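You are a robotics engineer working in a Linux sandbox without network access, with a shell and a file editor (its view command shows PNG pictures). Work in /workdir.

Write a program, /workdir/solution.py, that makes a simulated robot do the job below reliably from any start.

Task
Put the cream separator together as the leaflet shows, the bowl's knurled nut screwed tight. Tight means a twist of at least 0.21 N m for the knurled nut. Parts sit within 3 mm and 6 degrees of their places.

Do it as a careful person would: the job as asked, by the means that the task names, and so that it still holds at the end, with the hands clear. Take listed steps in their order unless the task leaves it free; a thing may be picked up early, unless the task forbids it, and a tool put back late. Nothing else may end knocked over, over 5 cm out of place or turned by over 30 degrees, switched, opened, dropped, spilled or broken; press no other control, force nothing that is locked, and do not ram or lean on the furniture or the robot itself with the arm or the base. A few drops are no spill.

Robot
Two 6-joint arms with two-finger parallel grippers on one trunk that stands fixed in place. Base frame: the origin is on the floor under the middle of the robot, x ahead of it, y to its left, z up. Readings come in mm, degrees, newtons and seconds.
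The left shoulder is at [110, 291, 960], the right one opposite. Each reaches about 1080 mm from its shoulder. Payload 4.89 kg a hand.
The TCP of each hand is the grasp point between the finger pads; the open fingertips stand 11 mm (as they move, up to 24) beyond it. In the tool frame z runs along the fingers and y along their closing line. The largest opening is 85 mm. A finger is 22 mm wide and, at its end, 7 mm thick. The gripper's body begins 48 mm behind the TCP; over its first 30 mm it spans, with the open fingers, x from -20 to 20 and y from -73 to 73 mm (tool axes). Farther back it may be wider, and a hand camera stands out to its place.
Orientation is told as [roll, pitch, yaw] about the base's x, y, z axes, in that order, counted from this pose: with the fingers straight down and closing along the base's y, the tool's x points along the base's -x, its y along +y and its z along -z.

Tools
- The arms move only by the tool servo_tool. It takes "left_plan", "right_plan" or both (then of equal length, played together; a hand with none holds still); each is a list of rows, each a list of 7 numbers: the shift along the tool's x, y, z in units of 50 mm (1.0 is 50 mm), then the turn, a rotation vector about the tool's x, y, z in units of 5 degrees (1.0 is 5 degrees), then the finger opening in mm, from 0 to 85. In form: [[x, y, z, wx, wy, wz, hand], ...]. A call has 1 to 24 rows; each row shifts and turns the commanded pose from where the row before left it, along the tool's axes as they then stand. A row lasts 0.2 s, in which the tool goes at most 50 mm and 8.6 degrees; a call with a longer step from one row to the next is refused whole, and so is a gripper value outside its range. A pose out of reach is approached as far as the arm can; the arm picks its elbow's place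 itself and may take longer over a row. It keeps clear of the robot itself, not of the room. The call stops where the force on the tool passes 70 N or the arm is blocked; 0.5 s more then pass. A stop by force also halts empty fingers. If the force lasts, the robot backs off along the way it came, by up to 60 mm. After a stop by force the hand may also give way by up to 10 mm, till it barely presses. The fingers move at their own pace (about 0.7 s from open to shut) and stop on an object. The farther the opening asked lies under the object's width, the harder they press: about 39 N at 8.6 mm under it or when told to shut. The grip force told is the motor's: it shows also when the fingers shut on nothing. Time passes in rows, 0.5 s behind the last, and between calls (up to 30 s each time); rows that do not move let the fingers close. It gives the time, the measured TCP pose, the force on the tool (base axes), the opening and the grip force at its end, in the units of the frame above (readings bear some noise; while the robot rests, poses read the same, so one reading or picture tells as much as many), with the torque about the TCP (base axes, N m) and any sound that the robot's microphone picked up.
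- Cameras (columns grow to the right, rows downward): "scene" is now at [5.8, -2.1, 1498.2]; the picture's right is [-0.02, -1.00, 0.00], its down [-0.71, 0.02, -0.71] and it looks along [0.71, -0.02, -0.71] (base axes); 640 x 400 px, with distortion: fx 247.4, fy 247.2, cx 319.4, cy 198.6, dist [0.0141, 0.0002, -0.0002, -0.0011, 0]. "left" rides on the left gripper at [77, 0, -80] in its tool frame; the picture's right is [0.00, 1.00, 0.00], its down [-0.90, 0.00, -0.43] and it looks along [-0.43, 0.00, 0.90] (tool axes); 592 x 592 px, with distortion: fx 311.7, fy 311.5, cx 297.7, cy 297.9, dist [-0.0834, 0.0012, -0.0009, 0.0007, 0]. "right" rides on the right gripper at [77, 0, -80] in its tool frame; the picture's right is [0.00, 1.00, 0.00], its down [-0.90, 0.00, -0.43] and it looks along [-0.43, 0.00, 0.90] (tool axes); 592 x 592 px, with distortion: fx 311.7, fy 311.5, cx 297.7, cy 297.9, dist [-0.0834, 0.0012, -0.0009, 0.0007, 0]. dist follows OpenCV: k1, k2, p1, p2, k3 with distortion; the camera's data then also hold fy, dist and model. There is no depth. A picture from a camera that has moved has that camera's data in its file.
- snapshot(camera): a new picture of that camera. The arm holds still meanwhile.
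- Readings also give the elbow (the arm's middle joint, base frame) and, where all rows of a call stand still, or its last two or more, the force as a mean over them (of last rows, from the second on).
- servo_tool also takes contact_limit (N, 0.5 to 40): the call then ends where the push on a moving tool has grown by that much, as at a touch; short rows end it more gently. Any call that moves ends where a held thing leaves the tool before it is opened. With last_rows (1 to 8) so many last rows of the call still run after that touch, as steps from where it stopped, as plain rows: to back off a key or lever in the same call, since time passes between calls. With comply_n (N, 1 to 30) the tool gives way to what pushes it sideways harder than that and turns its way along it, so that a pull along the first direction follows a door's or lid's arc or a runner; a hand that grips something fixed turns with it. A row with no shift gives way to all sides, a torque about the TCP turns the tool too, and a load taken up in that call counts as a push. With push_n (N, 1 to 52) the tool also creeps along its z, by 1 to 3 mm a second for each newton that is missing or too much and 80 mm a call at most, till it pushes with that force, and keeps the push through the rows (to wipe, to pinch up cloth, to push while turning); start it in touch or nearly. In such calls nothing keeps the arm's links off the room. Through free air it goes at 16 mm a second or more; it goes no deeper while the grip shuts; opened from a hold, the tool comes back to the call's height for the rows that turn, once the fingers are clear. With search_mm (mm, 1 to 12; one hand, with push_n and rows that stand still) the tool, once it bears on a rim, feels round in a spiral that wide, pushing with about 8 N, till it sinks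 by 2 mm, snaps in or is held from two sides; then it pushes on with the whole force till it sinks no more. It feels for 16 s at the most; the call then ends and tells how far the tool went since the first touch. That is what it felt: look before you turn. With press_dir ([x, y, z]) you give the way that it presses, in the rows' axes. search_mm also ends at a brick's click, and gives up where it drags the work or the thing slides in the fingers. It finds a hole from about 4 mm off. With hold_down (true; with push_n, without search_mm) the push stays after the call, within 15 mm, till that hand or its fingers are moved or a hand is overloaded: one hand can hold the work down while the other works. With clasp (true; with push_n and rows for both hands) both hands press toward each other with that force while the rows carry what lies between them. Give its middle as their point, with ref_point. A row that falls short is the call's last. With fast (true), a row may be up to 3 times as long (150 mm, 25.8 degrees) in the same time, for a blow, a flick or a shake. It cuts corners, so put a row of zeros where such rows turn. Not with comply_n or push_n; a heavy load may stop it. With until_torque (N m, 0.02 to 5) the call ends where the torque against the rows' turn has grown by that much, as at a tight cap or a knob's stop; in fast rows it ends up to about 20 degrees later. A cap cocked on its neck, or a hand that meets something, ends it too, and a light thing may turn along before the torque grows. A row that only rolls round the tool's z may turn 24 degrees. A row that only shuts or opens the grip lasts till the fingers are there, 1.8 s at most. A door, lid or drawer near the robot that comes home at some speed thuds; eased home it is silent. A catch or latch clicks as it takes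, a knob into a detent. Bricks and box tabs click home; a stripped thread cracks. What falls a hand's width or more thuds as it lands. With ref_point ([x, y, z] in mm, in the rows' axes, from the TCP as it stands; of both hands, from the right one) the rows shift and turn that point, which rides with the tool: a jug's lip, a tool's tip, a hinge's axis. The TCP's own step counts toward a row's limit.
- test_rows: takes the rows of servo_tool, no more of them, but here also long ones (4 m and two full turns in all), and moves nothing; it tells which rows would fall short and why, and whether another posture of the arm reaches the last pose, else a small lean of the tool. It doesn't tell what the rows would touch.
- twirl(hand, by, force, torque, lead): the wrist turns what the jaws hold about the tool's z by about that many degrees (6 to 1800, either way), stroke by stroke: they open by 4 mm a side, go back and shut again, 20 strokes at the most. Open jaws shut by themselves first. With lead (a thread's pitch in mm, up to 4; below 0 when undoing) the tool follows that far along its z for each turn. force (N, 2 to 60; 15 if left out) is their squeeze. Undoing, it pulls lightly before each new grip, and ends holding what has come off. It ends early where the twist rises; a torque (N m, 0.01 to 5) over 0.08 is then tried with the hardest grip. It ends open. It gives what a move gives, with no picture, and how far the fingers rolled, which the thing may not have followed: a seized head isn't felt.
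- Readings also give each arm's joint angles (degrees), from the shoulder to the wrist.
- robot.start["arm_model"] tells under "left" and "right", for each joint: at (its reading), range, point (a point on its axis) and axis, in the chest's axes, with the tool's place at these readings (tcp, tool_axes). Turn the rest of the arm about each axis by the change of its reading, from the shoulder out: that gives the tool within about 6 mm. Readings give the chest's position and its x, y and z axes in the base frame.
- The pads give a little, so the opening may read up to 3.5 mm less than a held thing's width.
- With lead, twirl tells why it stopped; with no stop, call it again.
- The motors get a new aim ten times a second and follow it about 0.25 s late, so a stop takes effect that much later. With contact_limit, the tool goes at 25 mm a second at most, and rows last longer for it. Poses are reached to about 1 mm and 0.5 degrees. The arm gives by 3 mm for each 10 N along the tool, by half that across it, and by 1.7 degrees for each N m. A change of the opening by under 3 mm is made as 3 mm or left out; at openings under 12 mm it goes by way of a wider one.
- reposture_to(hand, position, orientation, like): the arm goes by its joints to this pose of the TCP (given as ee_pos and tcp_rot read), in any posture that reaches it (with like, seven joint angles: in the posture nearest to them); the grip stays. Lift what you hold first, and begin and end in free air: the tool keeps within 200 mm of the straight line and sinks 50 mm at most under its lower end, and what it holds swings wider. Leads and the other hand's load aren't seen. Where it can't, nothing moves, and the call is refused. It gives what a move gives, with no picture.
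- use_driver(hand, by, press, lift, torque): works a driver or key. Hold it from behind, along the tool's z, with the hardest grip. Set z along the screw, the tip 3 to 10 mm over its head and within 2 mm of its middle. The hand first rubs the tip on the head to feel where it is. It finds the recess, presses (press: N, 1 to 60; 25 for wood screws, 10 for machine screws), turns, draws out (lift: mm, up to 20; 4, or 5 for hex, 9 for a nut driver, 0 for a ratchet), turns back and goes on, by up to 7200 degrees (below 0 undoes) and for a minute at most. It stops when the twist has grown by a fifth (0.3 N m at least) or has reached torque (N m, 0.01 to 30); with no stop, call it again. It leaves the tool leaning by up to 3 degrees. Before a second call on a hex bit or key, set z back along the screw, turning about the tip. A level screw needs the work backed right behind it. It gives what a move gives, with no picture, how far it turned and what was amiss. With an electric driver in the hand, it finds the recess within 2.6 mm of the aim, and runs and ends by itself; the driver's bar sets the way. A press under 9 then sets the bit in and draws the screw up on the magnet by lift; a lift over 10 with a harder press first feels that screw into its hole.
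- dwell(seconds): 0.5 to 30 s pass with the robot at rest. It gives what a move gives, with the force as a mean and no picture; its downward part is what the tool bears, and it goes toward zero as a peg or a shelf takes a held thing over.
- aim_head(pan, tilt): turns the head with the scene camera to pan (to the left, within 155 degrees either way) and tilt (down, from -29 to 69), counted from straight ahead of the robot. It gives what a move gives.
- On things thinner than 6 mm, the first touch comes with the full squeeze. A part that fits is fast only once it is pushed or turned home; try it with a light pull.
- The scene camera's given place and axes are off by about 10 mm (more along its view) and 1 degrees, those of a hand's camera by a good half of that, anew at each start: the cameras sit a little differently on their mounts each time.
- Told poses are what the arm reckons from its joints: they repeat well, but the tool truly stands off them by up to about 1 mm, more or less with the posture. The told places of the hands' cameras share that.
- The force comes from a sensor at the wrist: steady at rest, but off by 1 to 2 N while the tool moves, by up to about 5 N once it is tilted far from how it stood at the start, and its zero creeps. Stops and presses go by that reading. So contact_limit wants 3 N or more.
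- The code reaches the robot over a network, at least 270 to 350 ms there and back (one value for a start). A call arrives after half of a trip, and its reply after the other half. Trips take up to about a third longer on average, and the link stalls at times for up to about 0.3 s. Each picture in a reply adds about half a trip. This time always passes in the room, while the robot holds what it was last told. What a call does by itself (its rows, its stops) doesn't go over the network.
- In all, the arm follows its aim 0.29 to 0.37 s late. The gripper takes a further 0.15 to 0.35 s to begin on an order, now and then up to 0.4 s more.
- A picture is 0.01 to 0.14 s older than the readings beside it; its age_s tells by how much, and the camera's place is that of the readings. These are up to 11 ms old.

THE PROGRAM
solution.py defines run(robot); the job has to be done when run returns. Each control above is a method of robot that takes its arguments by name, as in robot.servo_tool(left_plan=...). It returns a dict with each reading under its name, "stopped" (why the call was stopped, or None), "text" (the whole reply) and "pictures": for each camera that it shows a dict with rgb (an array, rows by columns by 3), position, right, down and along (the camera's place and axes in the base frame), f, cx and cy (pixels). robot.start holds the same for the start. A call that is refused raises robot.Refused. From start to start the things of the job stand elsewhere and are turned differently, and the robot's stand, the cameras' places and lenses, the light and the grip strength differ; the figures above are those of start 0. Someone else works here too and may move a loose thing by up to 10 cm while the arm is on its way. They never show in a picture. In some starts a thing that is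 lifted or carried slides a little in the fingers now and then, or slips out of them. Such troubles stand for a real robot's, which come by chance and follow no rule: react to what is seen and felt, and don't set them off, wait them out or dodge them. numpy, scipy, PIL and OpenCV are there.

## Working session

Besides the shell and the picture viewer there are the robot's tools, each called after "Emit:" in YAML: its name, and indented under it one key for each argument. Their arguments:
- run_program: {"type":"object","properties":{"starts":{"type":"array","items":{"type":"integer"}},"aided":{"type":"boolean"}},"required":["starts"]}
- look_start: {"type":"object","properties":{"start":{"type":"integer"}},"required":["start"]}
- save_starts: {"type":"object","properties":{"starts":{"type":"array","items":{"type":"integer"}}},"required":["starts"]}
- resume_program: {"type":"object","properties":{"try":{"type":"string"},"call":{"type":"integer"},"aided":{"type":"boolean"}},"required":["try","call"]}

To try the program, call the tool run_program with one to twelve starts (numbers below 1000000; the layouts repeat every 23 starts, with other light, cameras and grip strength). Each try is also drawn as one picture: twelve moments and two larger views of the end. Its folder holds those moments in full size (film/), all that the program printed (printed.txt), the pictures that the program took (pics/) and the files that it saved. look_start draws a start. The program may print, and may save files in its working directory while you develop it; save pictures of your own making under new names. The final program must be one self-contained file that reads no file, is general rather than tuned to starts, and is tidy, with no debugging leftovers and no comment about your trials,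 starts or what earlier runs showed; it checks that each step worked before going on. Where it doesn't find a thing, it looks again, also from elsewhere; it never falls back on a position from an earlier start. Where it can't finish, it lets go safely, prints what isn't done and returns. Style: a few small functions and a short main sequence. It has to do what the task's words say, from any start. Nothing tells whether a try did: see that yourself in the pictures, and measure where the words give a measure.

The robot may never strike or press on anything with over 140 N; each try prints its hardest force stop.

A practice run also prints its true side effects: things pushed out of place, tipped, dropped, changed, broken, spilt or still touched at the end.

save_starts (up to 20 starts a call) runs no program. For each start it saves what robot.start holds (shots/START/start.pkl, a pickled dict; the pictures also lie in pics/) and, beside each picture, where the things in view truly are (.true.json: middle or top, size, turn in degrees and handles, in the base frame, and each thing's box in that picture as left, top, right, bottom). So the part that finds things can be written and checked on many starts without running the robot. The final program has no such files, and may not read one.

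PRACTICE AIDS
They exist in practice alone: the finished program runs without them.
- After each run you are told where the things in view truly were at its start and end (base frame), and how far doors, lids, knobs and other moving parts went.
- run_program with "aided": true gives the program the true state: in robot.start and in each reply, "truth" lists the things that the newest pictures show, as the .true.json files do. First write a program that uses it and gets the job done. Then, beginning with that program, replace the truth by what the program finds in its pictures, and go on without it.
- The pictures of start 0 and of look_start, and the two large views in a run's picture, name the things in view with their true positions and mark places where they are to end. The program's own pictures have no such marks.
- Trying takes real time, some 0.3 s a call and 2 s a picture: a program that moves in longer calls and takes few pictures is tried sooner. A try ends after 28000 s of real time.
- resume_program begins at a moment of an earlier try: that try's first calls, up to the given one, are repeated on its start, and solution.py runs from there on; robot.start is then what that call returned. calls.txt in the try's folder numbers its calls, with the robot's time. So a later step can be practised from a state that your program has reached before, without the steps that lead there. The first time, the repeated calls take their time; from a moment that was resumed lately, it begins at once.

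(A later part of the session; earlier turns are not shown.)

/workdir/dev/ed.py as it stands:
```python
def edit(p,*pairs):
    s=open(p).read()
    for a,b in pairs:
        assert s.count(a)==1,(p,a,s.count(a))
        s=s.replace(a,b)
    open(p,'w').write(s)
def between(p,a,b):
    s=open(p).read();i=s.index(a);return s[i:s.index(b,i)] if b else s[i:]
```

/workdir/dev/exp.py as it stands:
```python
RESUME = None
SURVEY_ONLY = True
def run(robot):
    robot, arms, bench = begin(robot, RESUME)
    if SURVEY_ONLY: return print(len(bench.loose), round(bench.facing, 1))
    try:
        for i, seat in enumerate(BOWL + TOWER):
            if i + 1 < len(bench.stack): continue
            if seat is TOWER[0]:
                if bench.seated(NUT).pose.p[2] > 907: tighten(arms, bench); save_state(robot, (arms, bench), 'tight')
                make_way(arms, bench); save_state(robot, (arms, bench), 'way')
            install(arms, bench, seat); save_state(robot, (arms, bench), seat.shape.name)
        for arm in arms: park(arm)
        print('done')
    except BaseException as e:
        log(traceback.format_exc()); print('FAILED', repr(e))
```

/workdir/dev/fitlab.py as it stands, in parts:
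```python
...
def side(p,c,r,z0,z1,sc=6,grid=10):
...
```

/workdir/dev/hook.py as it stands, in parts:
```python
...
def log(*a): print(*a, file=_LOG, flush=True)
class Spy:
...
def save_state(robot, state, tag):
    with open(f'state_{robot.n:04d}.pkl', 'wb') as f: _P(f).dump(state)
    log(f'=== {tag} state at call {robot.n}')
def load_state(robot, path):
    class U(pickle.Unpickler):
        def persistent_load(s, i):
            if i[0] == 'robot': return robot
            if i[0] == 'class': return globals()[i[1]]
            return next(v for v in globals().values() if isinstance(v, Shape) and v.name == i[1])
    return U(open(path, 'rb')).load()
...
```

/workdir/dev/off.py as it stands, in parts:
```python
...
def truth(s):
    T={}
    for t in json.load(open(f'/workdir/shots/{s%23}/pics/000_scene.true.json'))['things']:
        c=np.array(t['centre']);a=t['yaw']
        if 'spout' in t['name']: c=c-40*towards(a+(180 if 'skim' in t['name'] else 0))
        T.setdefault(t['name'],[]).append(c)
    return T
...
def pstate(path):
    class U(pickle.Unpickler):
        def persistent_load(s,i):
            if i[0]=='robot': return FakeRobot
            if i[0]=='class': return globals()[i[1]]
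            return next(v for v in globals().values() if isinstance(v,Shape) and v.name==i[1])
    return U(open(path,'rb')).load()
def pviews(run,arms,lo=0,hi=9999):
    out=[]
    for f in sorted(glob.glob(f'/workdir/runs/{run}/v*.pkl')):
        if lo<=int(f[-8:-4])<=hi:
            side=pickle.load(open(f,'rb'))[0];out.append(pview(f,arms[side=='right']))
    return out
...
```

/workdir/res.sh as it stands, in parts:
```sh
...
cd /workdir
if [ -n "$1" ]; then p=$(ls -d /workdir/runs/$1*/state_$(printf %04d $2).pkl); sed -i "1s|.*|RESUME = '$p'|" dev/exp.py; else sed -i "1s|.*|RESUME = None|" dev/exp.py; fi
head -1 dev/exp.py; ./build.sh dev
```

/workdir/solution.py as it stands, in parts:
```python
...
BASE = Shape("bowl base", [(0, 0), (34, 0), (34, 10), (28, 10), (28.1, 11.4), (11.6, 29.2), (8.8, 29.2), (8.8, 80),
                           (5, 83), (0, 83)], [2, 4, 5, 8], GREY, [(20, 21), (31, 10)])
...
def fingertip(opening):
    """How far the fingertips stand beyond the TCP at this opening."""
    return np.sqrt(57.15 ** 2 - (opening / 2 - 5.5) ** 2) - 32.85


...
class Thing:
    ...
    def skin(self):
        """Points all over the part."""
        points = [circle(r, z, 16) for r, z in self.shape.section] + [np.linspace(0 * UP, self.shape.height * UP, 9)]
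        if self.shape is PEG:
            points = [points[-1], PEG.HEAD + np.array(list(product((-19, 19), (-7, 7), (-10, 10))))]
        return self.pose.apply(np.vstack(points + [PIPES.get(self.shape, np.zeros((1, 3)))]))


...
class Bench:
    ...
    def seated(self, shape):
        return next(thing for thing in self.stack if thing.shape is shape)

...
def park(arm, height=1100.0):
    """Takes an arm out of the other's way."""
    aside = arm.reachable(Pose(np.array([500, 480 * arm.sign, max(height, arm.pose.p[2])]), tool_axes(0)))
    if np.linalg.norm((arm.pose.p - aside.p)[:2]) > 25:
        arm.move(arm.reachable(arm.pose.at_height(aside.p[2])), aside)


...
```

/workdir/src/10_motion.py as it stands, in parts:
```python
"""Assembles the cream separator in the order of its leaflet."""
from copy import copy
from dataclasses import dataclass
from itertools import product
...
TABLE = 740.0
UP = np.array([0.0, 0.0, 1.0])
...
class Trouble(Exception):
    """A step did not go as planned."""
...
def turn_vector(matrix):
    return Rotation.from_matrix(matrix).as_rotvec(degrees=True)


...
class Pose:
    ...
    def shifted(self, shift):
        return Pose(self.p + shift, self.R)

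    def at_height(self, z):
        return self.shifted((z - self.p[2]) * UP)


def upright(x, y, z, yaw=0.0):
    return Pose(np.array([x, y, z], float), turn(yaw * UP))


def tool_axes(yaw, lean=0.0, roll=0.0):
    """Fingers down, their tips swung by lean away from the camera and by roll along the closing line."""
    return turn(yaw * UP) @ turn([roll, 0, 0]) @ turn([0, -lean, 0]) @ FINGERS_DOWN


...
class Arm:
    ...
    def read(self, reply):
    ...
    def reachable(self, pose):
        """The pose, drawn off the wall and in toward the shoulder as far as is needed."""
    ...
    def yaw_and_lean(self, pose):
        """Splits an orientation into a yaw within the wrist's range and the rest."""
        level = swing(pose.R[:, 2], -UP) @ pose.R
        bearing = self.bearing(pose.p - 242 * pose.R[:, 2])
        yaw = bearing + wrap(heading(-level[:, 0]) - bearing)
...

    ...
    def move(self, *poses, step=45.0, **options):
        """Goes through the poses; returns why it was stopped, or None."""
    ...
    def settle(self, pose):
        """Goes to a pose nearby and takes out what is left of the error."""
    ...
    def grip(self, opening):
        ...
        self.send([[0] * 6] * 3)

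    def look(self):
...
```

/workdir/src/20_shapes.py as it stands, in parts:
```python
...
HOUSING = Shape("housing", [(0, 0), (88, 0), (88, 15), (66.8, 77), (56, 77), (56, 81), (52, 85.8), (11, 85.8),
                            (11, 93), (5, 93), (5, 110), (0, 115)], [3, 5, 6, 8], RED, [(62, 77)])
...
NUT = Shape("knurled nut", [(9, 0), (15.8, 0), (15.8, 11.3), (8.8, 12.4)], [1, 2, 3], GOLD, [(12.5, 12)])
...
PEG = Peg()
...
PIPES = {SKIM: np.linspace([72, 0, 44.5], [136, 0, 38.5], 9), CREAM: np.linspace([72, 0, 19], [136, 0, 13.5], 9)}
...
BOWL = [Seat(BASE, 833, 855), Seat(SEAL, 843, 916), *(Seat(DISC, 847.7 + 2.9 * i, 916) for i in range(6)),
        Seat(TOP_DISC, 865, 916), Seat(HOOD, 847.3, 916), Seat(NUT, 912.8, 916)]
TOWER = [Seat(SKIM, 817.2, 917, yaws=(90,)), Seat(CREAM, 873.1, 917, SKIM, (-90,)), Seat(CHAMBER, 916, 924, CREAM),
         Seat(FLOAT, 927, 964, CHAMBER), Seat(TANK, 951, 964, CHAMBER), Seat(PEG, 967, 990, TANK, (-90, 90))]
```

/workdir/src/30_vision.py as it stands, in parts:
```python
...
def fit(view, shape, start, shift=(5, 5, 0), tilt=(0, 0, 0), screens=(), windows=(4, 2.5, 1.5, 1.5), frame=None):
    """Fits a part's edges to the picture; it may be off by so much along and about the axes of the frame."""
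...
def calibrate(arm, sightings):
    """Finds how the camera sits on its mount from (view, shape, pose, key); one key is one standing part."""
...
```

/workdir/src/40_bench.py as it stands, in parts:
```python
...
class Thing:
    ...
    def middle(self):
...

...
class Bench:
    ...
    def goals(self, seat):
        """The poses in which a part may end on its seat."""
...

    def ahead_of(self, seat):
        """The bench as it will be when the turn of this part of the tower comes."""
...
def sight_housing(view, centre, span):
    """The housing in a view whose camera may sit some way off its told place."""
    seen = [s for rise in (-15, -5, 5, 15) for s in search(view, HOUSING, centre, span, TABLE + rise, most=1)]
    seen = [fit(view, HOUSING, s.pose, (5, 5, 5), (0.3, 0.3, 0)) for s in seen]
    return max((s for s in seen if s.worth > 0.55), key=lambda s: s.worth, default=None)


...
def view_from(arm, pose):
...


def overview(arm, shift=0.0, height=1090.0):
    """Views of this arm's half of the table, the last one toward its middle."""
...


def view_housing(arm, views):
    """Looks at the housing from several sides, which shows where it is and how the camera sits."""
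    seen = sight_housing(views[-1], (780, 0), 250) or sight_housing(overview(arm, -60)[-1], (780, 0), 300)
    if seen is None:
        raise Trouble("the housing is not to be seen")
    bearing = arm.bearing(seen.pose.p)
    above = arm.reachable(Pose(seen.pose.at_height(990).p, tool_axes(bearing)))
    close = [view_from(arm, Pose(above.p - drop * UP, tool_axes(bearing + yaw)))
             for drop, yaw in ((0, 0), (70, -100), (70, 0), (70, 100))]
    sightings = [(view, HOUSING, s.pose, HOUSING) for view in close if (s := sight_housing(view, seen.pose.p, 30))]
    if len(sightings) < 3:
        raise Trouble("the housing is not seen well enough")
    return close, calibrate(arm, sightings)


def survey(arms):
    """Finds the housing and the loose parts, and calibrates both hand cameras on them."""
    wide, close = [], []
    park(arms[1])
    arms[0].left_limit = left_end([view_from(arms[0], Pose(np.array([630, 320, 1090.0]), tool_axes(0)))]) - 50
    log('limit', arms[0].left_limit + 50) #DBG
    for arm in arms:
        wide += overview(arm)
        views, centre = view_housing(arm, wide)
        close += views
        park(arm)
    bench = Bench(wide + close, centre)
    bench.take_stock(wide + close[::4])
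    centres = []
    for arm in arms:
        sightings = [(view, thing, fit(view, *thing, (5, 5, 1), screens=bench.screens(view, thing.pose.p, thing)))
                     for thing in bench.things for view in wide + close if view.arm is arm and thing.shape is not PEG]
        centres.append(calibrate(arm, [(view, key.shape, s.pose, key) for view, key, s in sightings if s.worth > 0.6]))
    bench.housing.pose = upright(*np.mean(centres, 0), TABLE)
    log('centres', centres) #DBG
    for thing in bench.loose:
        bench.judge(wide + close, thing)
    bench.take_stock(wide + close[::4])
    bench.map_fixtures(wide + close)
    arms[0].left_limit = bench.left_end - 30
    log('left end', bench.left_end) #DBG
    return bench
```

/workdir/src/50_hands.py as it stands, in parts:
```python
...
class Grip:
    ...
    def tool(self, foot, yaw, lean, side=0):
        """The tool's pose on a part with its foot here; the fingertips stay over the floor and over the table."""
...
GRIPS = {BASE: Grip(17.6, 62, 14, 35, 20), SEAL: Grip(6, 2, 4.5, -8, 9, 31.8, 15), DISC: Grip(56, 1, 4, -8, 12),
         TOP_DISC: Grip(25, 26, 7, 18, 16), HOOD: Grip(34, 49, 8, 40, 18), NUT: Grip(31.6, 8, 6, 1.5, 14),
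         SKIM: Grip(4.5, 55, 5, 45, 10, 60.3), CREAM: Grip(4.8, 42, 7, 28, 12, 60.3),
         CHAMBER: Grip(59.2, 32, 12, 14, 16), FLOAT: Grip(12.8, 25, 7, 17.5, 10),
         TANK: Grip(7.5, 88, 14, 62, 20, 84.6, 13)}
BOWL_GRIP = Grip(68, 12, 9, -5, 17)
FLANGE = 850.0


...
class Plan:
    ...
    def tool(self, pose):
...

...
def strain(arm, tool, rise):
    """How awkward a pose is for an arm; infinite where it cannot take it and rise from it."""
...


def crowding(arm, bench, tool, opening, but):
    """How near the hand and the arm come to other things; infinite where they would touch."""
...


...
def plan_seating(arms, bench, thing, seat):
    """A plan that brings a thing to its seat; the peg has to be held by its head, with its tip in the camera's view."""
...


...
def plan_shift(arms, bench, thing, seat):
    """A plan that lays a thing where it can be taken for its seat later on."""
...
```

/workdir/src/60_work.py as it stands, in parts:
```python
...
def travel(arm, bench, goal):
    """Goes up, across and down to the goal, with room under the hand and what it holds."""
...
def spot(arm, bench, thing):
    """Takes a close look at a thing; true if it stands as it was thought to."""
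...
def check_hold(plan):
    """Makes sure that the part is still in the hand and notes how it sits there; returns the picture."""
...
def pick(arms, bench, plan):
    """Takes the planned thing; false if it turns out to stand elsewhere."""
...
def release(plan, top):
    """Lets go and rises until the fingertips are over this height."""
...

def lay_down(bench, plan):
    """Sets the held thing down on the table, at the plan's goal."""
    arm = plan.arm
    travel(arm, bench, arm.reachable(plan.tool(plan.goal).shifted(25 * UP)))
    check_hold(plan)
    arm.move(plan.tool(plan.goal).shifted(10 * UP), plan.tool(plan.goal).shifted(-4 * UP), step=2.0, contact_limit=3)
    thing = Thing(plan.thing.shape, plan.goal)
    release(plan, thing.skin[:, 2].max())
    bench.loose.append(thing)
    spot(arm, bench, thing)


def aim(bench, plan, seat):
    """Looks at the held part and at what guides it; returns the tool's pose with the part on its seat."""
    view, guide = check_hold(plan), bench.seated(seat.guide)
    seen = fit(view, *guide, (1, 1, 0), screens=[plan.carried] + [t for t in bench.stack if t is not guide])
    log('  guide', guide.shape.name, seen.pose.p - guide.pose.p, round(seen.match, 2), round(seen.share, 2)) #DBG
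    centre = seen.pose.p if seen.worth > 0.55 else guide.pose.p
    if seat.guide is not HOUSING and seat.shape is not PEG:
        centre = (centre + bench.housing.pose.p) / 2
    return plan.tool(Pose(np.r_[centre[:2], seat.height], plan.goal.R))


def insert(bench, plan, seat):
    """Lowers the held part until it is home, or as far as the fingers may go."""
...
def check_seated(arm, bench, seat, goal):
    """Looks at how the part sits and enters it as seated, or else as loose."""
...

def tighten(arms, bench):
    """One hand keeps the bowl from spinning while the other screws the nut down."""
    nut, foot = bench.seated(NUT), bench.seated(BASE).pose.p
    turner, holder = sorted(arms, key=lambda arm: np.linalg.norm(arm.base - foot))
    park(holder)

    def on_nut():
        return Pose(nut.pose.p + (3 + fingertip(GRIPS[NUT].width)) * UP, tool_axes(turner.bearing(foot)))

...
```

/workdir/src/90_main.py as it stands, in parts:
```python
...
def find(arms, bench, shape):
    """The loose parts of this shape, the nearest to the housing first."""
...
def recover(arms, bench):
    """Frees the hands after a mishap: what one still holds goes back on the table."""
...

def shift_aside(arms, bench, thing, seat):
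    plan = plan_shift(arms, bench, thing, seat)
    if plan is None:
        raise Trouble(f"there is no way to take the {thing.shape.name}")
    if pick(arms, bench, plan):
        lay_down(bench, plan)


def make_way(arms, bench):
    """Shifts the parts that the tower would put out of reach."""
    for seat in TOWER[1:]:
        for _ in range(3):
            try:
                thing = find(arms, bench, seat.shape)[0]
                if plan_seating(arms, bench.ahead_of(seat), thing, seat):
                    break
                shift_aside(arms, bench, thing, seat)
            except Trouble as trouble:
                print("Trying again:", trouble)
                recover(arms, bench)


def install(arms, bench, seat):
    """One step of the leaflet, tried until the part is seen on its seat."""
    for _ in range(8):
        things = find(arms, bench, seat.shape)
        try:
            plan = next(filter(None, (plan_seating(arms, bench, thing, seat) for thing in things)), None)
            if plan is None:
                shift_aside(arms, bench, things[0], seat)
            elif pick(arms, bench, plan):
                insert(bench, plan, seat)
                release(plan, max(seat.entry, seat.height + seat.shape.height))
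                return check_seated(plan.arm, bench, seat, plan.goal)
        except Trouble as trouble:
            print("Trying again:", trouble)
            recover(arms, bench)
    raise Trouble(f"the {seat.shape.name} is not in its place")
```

View /workdir/pics/m.png

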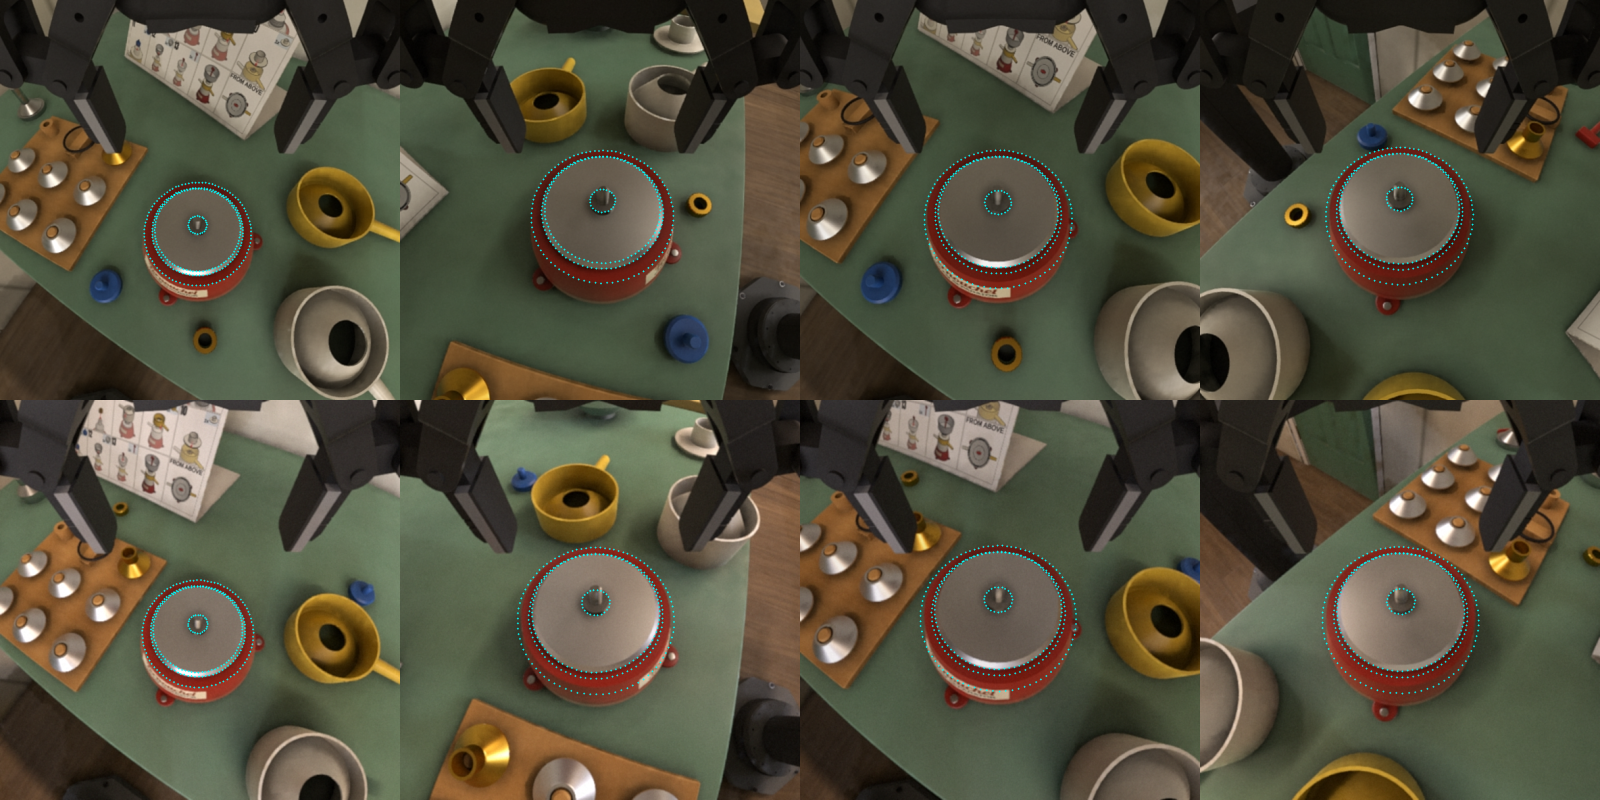

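```bash
cd /workdir && cat > /tmp/e.py <<'E'
import sys; sys.path.insert(0,'dev')
from ed import *
p='src/40_bench.py'
edit(p,('for rise in (-15, -5, 5, 15) for s','for rise in range(-21, 22, 3) for s'),
(between(p,'    seen = sight_housing(views[-1]','def survey('),'''    for retry in (0, -60, 60):
        seen = sight_housing((overview(arm, retry) if retry else views)[-1], (780, 0), 280)
        if seen is None:
            continue
        bearing = arm.bearing(seen.pose.p) + retry / 3
        above = arm.reachable(Pose(seen.pose.at_height(990).p, tool_axes(bearing)))
        close = [view_from(arm, Pose(above.p - drop * UP, tool_axes(bearing + yaw)))
                 for drop, yaw in ((0, 0), (70, -100), (70, 0), (70, 100))]
        sightings = [(view, HOUSING, s.pose, HOUSING) for view in close if (s := sight_housing(view, seen.pose.p, 30))]
        arm.move(above)
        if len(sightings) >= 3:
            return close, calibrate(arm, sightings)
    raise Trouble("the housing is not to be seen")


'''),
('''    seen = [fit(view, HOUSING, s.pose, (5, 5, 5), (0.3, 0.3, 0)) for s in seen]
''','''    seen = [fit(view, HOUSING, s.pose, (5, 5, 5), (0.3, 0.3, 0)) for s in sorted(seen, key=lambda s: -s.worth)[:4]]
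'''))
E
python3 /tmp/e.py; cat > dev/t3.py <<'E'
from off import *
for st,c in ((18,(800,0)),(19,(750,0))):
    arms=[Arm(FakeRobot,s) for s in('left','right')]
    V=pviews(f'020_start{st}',arms);t=time.time()
    print([(s.pose.p.round().tolist(),round(float(s.worth),2)) for v,sp in zip(V[-5:],(280,30,30,30,30)) for s in [sight_housing(v,c,sp)]],time.time()-t)
E
cat > dev/dry.py <<'E'
from off import *
def desc(plan):
    a=plan.arm;y0,l0=a.yaw_and_lean(plan.tool(plan.thing.pose));y1,l1=a.yaw_and_lean(plan.tool(plan.goal))
    return f"{plan.thing.shape.name.split()[-2 if plan.thing.shape in PIPES else -1]}:{a.side[0]} y{y0:.0f} l{-l0[1]:.0f} c{plan.cost:.0f}"
def dry(arms,bench):
    out=[]
    def shift(thing,seat):
        t=time.time();plan=plan_shift(arms,bench,thing,seat)
        out.append('SHIFT '+(desc(plan)+f' to {Thing(thing.shape,plan.goal).middle[:2].round()}' if plan else thing.shape.name+' IMPOSSIBLE')+f' {time.time()-t:.0f}s')
        if plan: thing.pose=plan.goal
    for seat in BOWL+TOWER:
        if seat is TOWER[0]:
            for s in TOWER[1:]:
                th=find(arms,bench,s.shape)[0]
                if not plan_seating(arms,bench.ahead_of(s),th,s): shift(th,s)
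        for k in range(2):
            things=find(arms,bench,seat.shape)
            plan=next(filter(None,(plan_seating(arms,bench,t,seat) for t in things)),None)
            if plan: break
            shift(things[0],seat)
        if plan and (plan.cost>8 or seat.shape is PEG): out.append(desc(plan))
        bench.loose.remove(plan.thing if plan else things[0]);bench.stack.append(Thing(seat.shape,plan.goal if plan else bench.goals(seat)[0]))
    return out
if __name__=='__main__':
  for d in sys.argv[1:]:
    f=sorted(glob.glob(f'/workdir/runs/{d}/state_*.pkl'))[0];arms,bench=pstate(f)
    T=truth(int(d.split('start')[1]));err=[(round(min(np.linalg.norm((t.middle-c)[:2]) for c in T[t.shape.name]),1),t.shape.name) for t in bench.loose if t.shape is not NUT]
    print(d,len(bench.loose),[(float(e),n) for e,n in err if e>2.5],' | '.join(dry(arms,bench)),flush=True)
E
cd dev; python3 t3.py; python3 dry.py 020_start{3,4,8} > /tmp/a & python3 dry.py 020_start{10,12,15}; wait; cat /tmp/a
```

```text
[([803.0, -1.0, 741.0], 0.82), ([804.0, 0.0, 740.0], 0.81), ([800.0, -2.0, 740.0], 0.85), ([803.0, 1.0, 740.0], 0.85), ([800.0, 4.0, 740.0], 0.87)] 4.117141962051392
[([748.0, -2.0, 749.0], 0.78), ([748.0, -1.0, 750.0], 0.8), ([749.0, 2.0, 750.0], 0.86), ([748.0, -1.0, 750.0], 0.86), ([751.0, -1.0, 750.0], 0.86)] 4.6115639209747314
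020_start10 17 [] hood:l y70 l6 c10 | nut:l y-20 l6 c8 | milk:r y-147 l-0 c11 | float:r y50 l18 c20 | peg:l y-137 l-35 c23
020_start12 17 [] base:l y70 l24 c29 | disc:l y-20 l6 c9 | disc:l y-10 l6 c9 | disc:l y-10 l6 c9 | disc:l y-20 l12 c12 | hood:l y0 l12 c13 | float:l y-40 l30 c48 | peg:l y-157 l-35 c38
020_start15 17 [] nut:l y-20 l12 c12 | SHIFT peg:l y-22 l0 c8 to [923. 455.] 4s | milk:l y-50 l-0 c10 | float:r y50 l18 c24 | peg:l y150 l-35 c27
020_start3 17 [] base:l y80 l12 c18 | hood:l y40 l12 c15 | nut:r y50 l18 c21 | SHIFT peg:l y115 l-0 c19 to [810. 440.] 3s | cream:r y41 l30 c37 | float:l y-20 l18 c18 | peg:l y180 l-35 c42
020_start4 17 [] SHIFT peg:l y30 l5 c5 to [710. 440.] 1s | peg:l y-0 l-35 c29
020_start8 17 [(2.6, 'skim milk spout')] hood:l y90 l18 c25 | SHIFT peg:l y110 l10 c13 to [843. 385.] 3s | milk:r y-157 l-0 c11 | peg:l y-150 l-35 c24
```

```bash
cd /workdir && sed -n '/^tighten/,/=== tight/p' runs/018_start0/log.txt | cut -c1-420; grep -il "crack" runs/*/log.txt; cat runs/018_start0/printed.txt | tail -5; ls runs/018_start0 | grep -v pkl
```

```text
tighten right -31.37577224698678 [  0. -58.  -0.]
  #232 servo l t547.1 [697.6, 32.3, 883.8] [-0.4, -58.0, -30.7] F[-0.7, -0.5, 0.3] M[0.07, -0.02, 0.12] w84.8 g0.0   
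  #233 servo l t551.2 [744.5, 2.2, 848.4] [0.3, -57.7, -31.9] F[-0.2, -0.6, 0.7] M[0.09, 0.06, 0.09] w84.8 g0.1 {'contact_limit': 5}  
  #234 servo l t552.6 [744.1, 3.6, 849.2] [0.0, -58.4, -31.6] F[-0.4, -0.6, 0.5] M[0.06, 0.02, 0.1] w84.8 g0.1 {'contact_limit': 8}  
  #235 servo l t554.0 [744.1, 3.5, 849.3] [-0.5, -57.9, -30.7] F[-0.3, -0.9, 0.5] M[0.1, 0.03, 0.12] w84.8 g0.1 {'contact_limit': 8}  
  #236 servo l t555.4 [744.0, 2.3, 849.5] [0.4, -57.7, -31.4] F[-0.6, -0.7, 0.3] M[0.08, -0.01, 0.12] w84.8 g0.1 {'contact_limit': 8}  
  #237 servo l t557.4 [743.3, 2.6, 849.8] [0.6, -57.7, -31.6] F[0.2, 1.2, 1.4] M[0.12, -0.03, 0.08] w67.7 g38.8   
  #238 servo r t562.0 [750.5, -0.3, 979.1] [0.2, 0.1, 31.5] F[-0.1, -0.8, 0.6] M[0.11, -0.02, -0.02] w85.1 g0.0   
  #239 snap right
nut [749.99  -0.48 913.76] [ 0.17 -0.67 -0.  ] 0.81 False
  #240 servo r t565.6 [750.1, -0.9, 940.2] [-0.1, -0.3, 31.0] F[0.0, -0.6, 1.4] M[0.08, 0.01, 0.01] w47.2 g0.1 {'contact_limit': 6}  
  #241 twirl r t623.3 [749.5, -0.5, 938.0] [-0.1, -0.1, -88.6] F[0.6, -0.6, 0.8] M[0.08, 0.09, 0.01] w47.9 g0.1 {'hand': 'right', 'by': 840, 'lead': 1.4, 'torque': 0.35}  ['fingers rolled: 840.0', 'strokes: 6']
  #242 snap right
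nut [749.79  -0.78 910.5 ] [-0.27  0.17  0.  ] 0.72 False
  #243 servo r t628.5 [749.2, -0.0, 936.4] [0.1, -0.3, 31.2] F[0.2, -0.6, 0.6] M[0.07, 0.04, -0.02] w47.9 g0.1 {'contact_limit': 6}  
  #244 servo r t629.9 [750.1, -1.2, 936.4] [-0.4, 0.0, 31.2] F[0.2, -0.8, 0.7] M[0.09, 0.05, 0.0] w47.9 g0.1 {'contact_limit': 8}  
  #245 twirl r t687.9 [749.6, -0.2, 934.0] [-0.2, -0.1, -88.6] F[0.6, -0.4, 0.5] M[0.06, 0.1, -0.03] w47.9 g0.0 {'hand': 'right', 'by': 840, 'lead': 1.4, 'torque': 0.35}  ['fingers rolled: 840.0', 'strokes: 6']
  #246 snap right
nut [749.61  -0.58 907.2 ] [-0.12  0.24 -0.  ] 0.68 False
  #247 servo r t693.2 [749.5, 0.1, 934.2] [-0.1, -0.2, 31.3] F[0.2, -0.8, 0.6] M[0.1, 0.03, -0.02] w47.9 g0.0 {'contact_limit': 6}  
  #248 servo r t694.6 [750.4, -1.0, 933.2] [-0.1, -0.2, 31.2] F[0.6, -0.4, 0.9] M[0.06, 0.1, -0.01] w47.9 g0.0 {'contact_limit': 8}  
  #249 servo r t696.1 [749.4, -1.1, 933.4] [0.2, 0.3, 31.2] F[0.5, -0.2, 0.3] M[0.03, 0.08, -0.02] w47.9 g0.0 {'contact_limit': 8}  
  #250 servo r t697.5 [749.3, 0.2, 933.3] [-0.1, -0.2, 31.7] F[0.5, -1.0, 0.6] M[0.13, 0.08, -0.02] w47.9 g0.0 {'contact_limit': 8}  
  #251 twirl r t739.5 [749.3, -0.1, 932.0] [0.1, -0.1, -65.4] F[0.2, -0.3, 0.7] M[0.05, 0.03, -0.02] w48.5 g0.0 {'hand': 'right', 'by': 840, 'lead': 1.4, 'torque': 0.35} the twist at the wrist rose to the torque asked for ['fingers rolled: 463.0', 'strokes: 5']
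  #252 snap right
nut [749.81  -1.03 903.97] [-0.54 -0.08  0.  ] 0.62 True
  #253 servo r t741.4 [749.4, -0.1, 972.0] [0.1, -0.1, -65.4] F[0.2, -0.5, 0.6] M[0.06, 0.04, -0.02] w48.5 g0.0   
  #254 servo r t746.3 [498.5, -479.4, 1099.0] [0.0, 0.1, -0.3] F[0.7, 0.3, 0.5] M[-0.04, 0.12, -0.02] w48.5 g0.0   
  #255 servo l t748.6 [743.3, 2.6, 849.5] [0.7, -58.0, -31.9] F[-1.4, -0.4, 0.5] M[0.07, -0.06, 0.11] w85.1 g0.0   
  #256 servo l t751.4 [697.2, 31.2, 883.3] [-0.6, -57.8, -30.8] F[-0.2, -0.5, 0.2] M[0.05, -0.01, 0.06] w85.1 g0.0   
  #257 servo l t753.2 [662.4, 52.1, 943.7] [0.7, -58.0, -31.8] F[-0.3, 0.1, 0.5] M[0.02, 0.03, -0.01] w85.1 g0.1   
=== tight state at call 257
Trying again: the hand did not get through
Trying again: the hand did not get through
Trying again: the hand did not get through
Trying again: the hand did not get through
FAILED Trouble('the tap peg is not in its place')
calls.txt
film
film.png
log.txt
pics
printed.txt
solution.py
```

```bash
cd /workdir && cat > /tmp/e.py <<'E'
import sys; sys.path.insert(0,'dev')
from ed import *
p='src/60_work.py'
edit(p,(between(p,'def tighten(',None),'''def hold_bowl(arm, bench):
    """Takes the bowl from the side, so that it cannot spin with the nut."""
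    foot, table = bench.seated(BASE).pose.p, copy(bench)
    table.stack = []
    ways = [(abs(lean - 58) + abs(yaw) / 3, BOWL_GRIP.tool(foot, arm.bearing(foot) + yaw, lean))
            for lean, yaw in product((52, 58, 64), range(-60, 61, 10))]
    tool = min(ways, key=lambda way: way[0] + strain(arm, way[1], 0) + crowding(arm, table, way[1], 85, None))[1]
    log('tighten', arm.side, *arm.yaw_and_lean(tool)) #DBG
    arm.opening = 85.0
    travel(arm, bench, tool @ upright(0, 0, -65))
    if arm.move(tool, step=5.0, contact_limit=5):
        raise Trouble("the hand cannot get at the bowl")
    arm.settle(tool)
    arm.grip(BOWL_GRIP.width - 12)
    if abs(arm.width - BOWL_GRIP.width) > 4:
        raise Trouble("the bowl is not in the hand")


def screw_nut(arm, bench):
    """Turns the nut until the wrist feels it tight and the camera sees it down on the hood."""
    def on_nut():
        return Pose(nut.pose.p + (3 + fingertip(GRIPS[NUT].width)) * UP, tool_axes(arm.bearing(nut.pose.p)))

    nut, stiff = bench.seated(NUT), False
    arm.opening = GRIPS[NUT].width + 16
    travel(arm, bench, on_nut().shifted(20 * UP))
    for _ in range(8):
        view = arm.look()
        seen = max((fit(view, NUT, nut.pose.shifted(-sink * UP), (1, 1, 3), (2, 2, 0)) for sink in range(-2, 7)),
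                   key=lambda sighting: sighting.worth)
        log('nut', seen.pose.p, turn_vector(seen.pose.R @ nut.pose.R.T), round(seen.match, 2), stiff) #DBG
        nut.pose = upright(*seen.pose.p) if seen.worth > 0.35 else nut.pose
        if stiff and nut.pose.p[2] < NUT_DOWN:
            return
        arm.move(on_nut(), step=5.0, contact_limit=6)
        arm.settle(on_nut())
        if stiff:
            arm.read(arm.robot.twirl(hand=arm.side, by=-120, lead=-PITCH, force=40))
        arm.read(arm.robot.twirl(hand=arm.side, by=840, lead=PITCH, torque=TWIST))
        stiff = "torque" in (arm.reply["stopped"] or "")
    raise Trouble("the nut does not come tight")


def tighten(arms, bench):
    """One hand holds the bowl while the other screws the nut down."""
    turner, holder = sorted(arms, key=lambda arm: np.linalg.norm(arm.base - bench.housing.pose.p))
    park(turner)
    try:
        hold_bowl(holder, bench)
        screw_nut(turner, bench)
    finally:
        park(turner)
        holder.grip(85)
        holder.move(holder.pose @ upright(0, 0, -65), step=10.0)
        holder.move((holder.pose @ upright(0, 0, -40)).shifted(40 * UP))
    return True
'''),
(between(p,'def lay_down(','def aim('),'''def lay_down(bench, plan):
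    """Sets the held thing down at the plan's goal."""
    arm, thing = plan.arm, Thing(plan.thing.shape, plan.goal)
    travel(arm, bench, arm.reachable(plan.tool(plan.goal).shifted(30 * UP)))
    with suppress(Trouble):
        check_hold(plan)
    arm.move(*(plan.tool(plan.goal).shifted(rise * UP) for rise in (22, -4)), step=2.0, contact_limit=3)
    release(plan, thing.skin[:, 2].max())
    bench.loose.append(thing)
    spot(arm, bench, thing)


'''))
edit('src/10_motion.py',('from copy import copy\n','from contextlib import suppress\nfrom copy import copy\n'))
edit('src/50_hands.py',('FLANGE = 850.0\n','FLANGE, NUT_DOWN = 850.0, 906.5\nPITCH, TWIST = 1.5, 0.35\n'))
p='src/90_main.py'
edit(p,(between(p,'def shift_aside(',None),'''def shift_aside(arms, bench, thing, seat):
    plan = plan_shift(arms, bench, thing, seat)
    if plan is None:
        raise Trouble(f"there is no way to take the {thing.shape.name}")
    if pick(arms, bench, plan):
        lay_down(bench, plan)


def make_way(arms, bench, seat):
    """Shifts a part that the tower would put out of reach; true once it stands well."""
    thing = find(arms, bench, seat.shape)[0]
    return plan_seating(arms, bench.ahead_of(seat), thing, seat) or shift_aside(arms, bench, thing, seat)


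def install(arms, bench, seat):
    """One step of the leaflet; true once the part is seen on its seat."""
    things = find(arms, bench, seat.shape)
    plan = next(filter(None, (plan_seating(arms, bench, thing, seat) for thing in things)), None)
    if plan is None:
        return shift_aside(arms, bench, things[0], seat)
    if not pick(arms, bench, plan):
        return False
    insert(bench, plan, seat)
    release(plan, max(seat.entry, seat.height + seat.shape.height))
    check_seated(plan.arm, bench, seat, plan.goal)
    return True


def persist(step, arms, bench, *details):
    """Tries a step until it has worked, and frees the hands after each mishap."""
    for _ in range(7):
        try:
            if step(arms, bench, *details):
                return
        except (Trouble, arms[0].robot.Refused) as trouble:
            print("Mishap:", trouble)
            log('MISHAP', trouble) #DBG
            recover(arms, bench)
    raise Trouble("trying again did not help")


def run(robot):
    arms = [Arm(robot, side) for side in ("left", "right")]
    steps = [(f"fit the {seat.shape.name}", install, seat) for seat in BOWL] + [("tighten the nut", tighten)]
    steps += [(f"get the {seat.shape.name} within reach", make_way, seat) for seat in TOWER[1:]]
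    steps += [(f"fit the {seat.shape.name}", install, seat) for seat in TOWER]
    try:
        bench = survey(arms)
        while steps:
            _, step, *details = steps[0]
            persist(step, arms, bench, *details)
            steps.pop(0)
        print("The separator is put together.")
    except (Trouble, robot.Refused) as trouble:
        print(f"Stopped, as {trouble}. Not done:", ", ".join(name for name, *_ in steps))
    for arm in arms:
        if arm.hold:
            arm.move(arm.pose.at_height(TABLE), step=3.0, contact_limit=4)
            release(arm.hold, arm.pose.p[2] + 30)
        park(arm)
'''))
open('dev/exp.py','w').write('''RESUME = None
SURVEY_ONLY = False
_run, _survey, _persist = run, survey, persist
_count = [0, 0]
def survey(arms):
    robot = arms[0].robot
    if RESUME:
        robot.n = int(RESUME[-8:-4]); state = load_state(robot, RESUME); arms[:] = state[0]; bench = state[1]
        _count[1] = state[2] if len(state) > 2 else len(bench.stack) - 1 + 6 * (len(bench.stack) > 12)
        for arm in arms: arm.read(robot.start)
        return bench
    bench = _survey(arms)
    log([a.mount for a in arms], bench.facing)
    log([(t.shape.name, t.pose.p[:2].round(1).tolist()) for t in bench.loose])
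    save_state(robot, (arms, bench, 0), 'survey')
    if SURVEY_ONLY: raise Trouble(f'survey {len(bench.loose)} {bench.facing:.1f}')
    return bench
def persist(step, arms, bench, *details):
    _count[0] += 1
    if _count[0] <= _count[1]: return
    n = arms[0].robot.n
    _persist(step, arms, bench, *details)
    if arms[0].robot.n > n: save_state(arms[0].robot, (arms, bench, _count[0]), step.__name__ + ' ' + ' '.join(d.shape.name for d in details))
def run(robot):
    try: _run(Spy(robot))
    except Exception as e: log(traceback.format_exc()); print('CRASH', repr(e))
''')
E
python3 /tmp/e.py; sed -i '/^def begin/,$d' dev/hook.py; ./res.sh; python3 - <<'E'
import re
s=open('/workdir/solution.py').read()
import ast,builtins
t=ast.parse(s);defs={n.name for n in ast.walk(t) if isinstance(n,(ast.FunctionDef,ast.ClassDef))}|{n.id for n in ast.walk(t) if isinstance(n,ast.Name) and isinstance(n.ctx,ast.Store)}|{a.arg for n in ast.walk(t) if isinstance(n,ast.arguments) for a in n.args+[x for x in(n.vararg,n.kwarg) if x]}|{(a.asname or a.name) for n in ast.walk(t) if isinstance(n,(ast.Import,ast.ImportFrom)) for a in n.names}
print({n.id for n in ast.walk(t) if isinstance(n,ast.Name)}-defs-set(dir(builtins)))
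E
```

```text
RESUME = None
{'e', 'trouble'}
```

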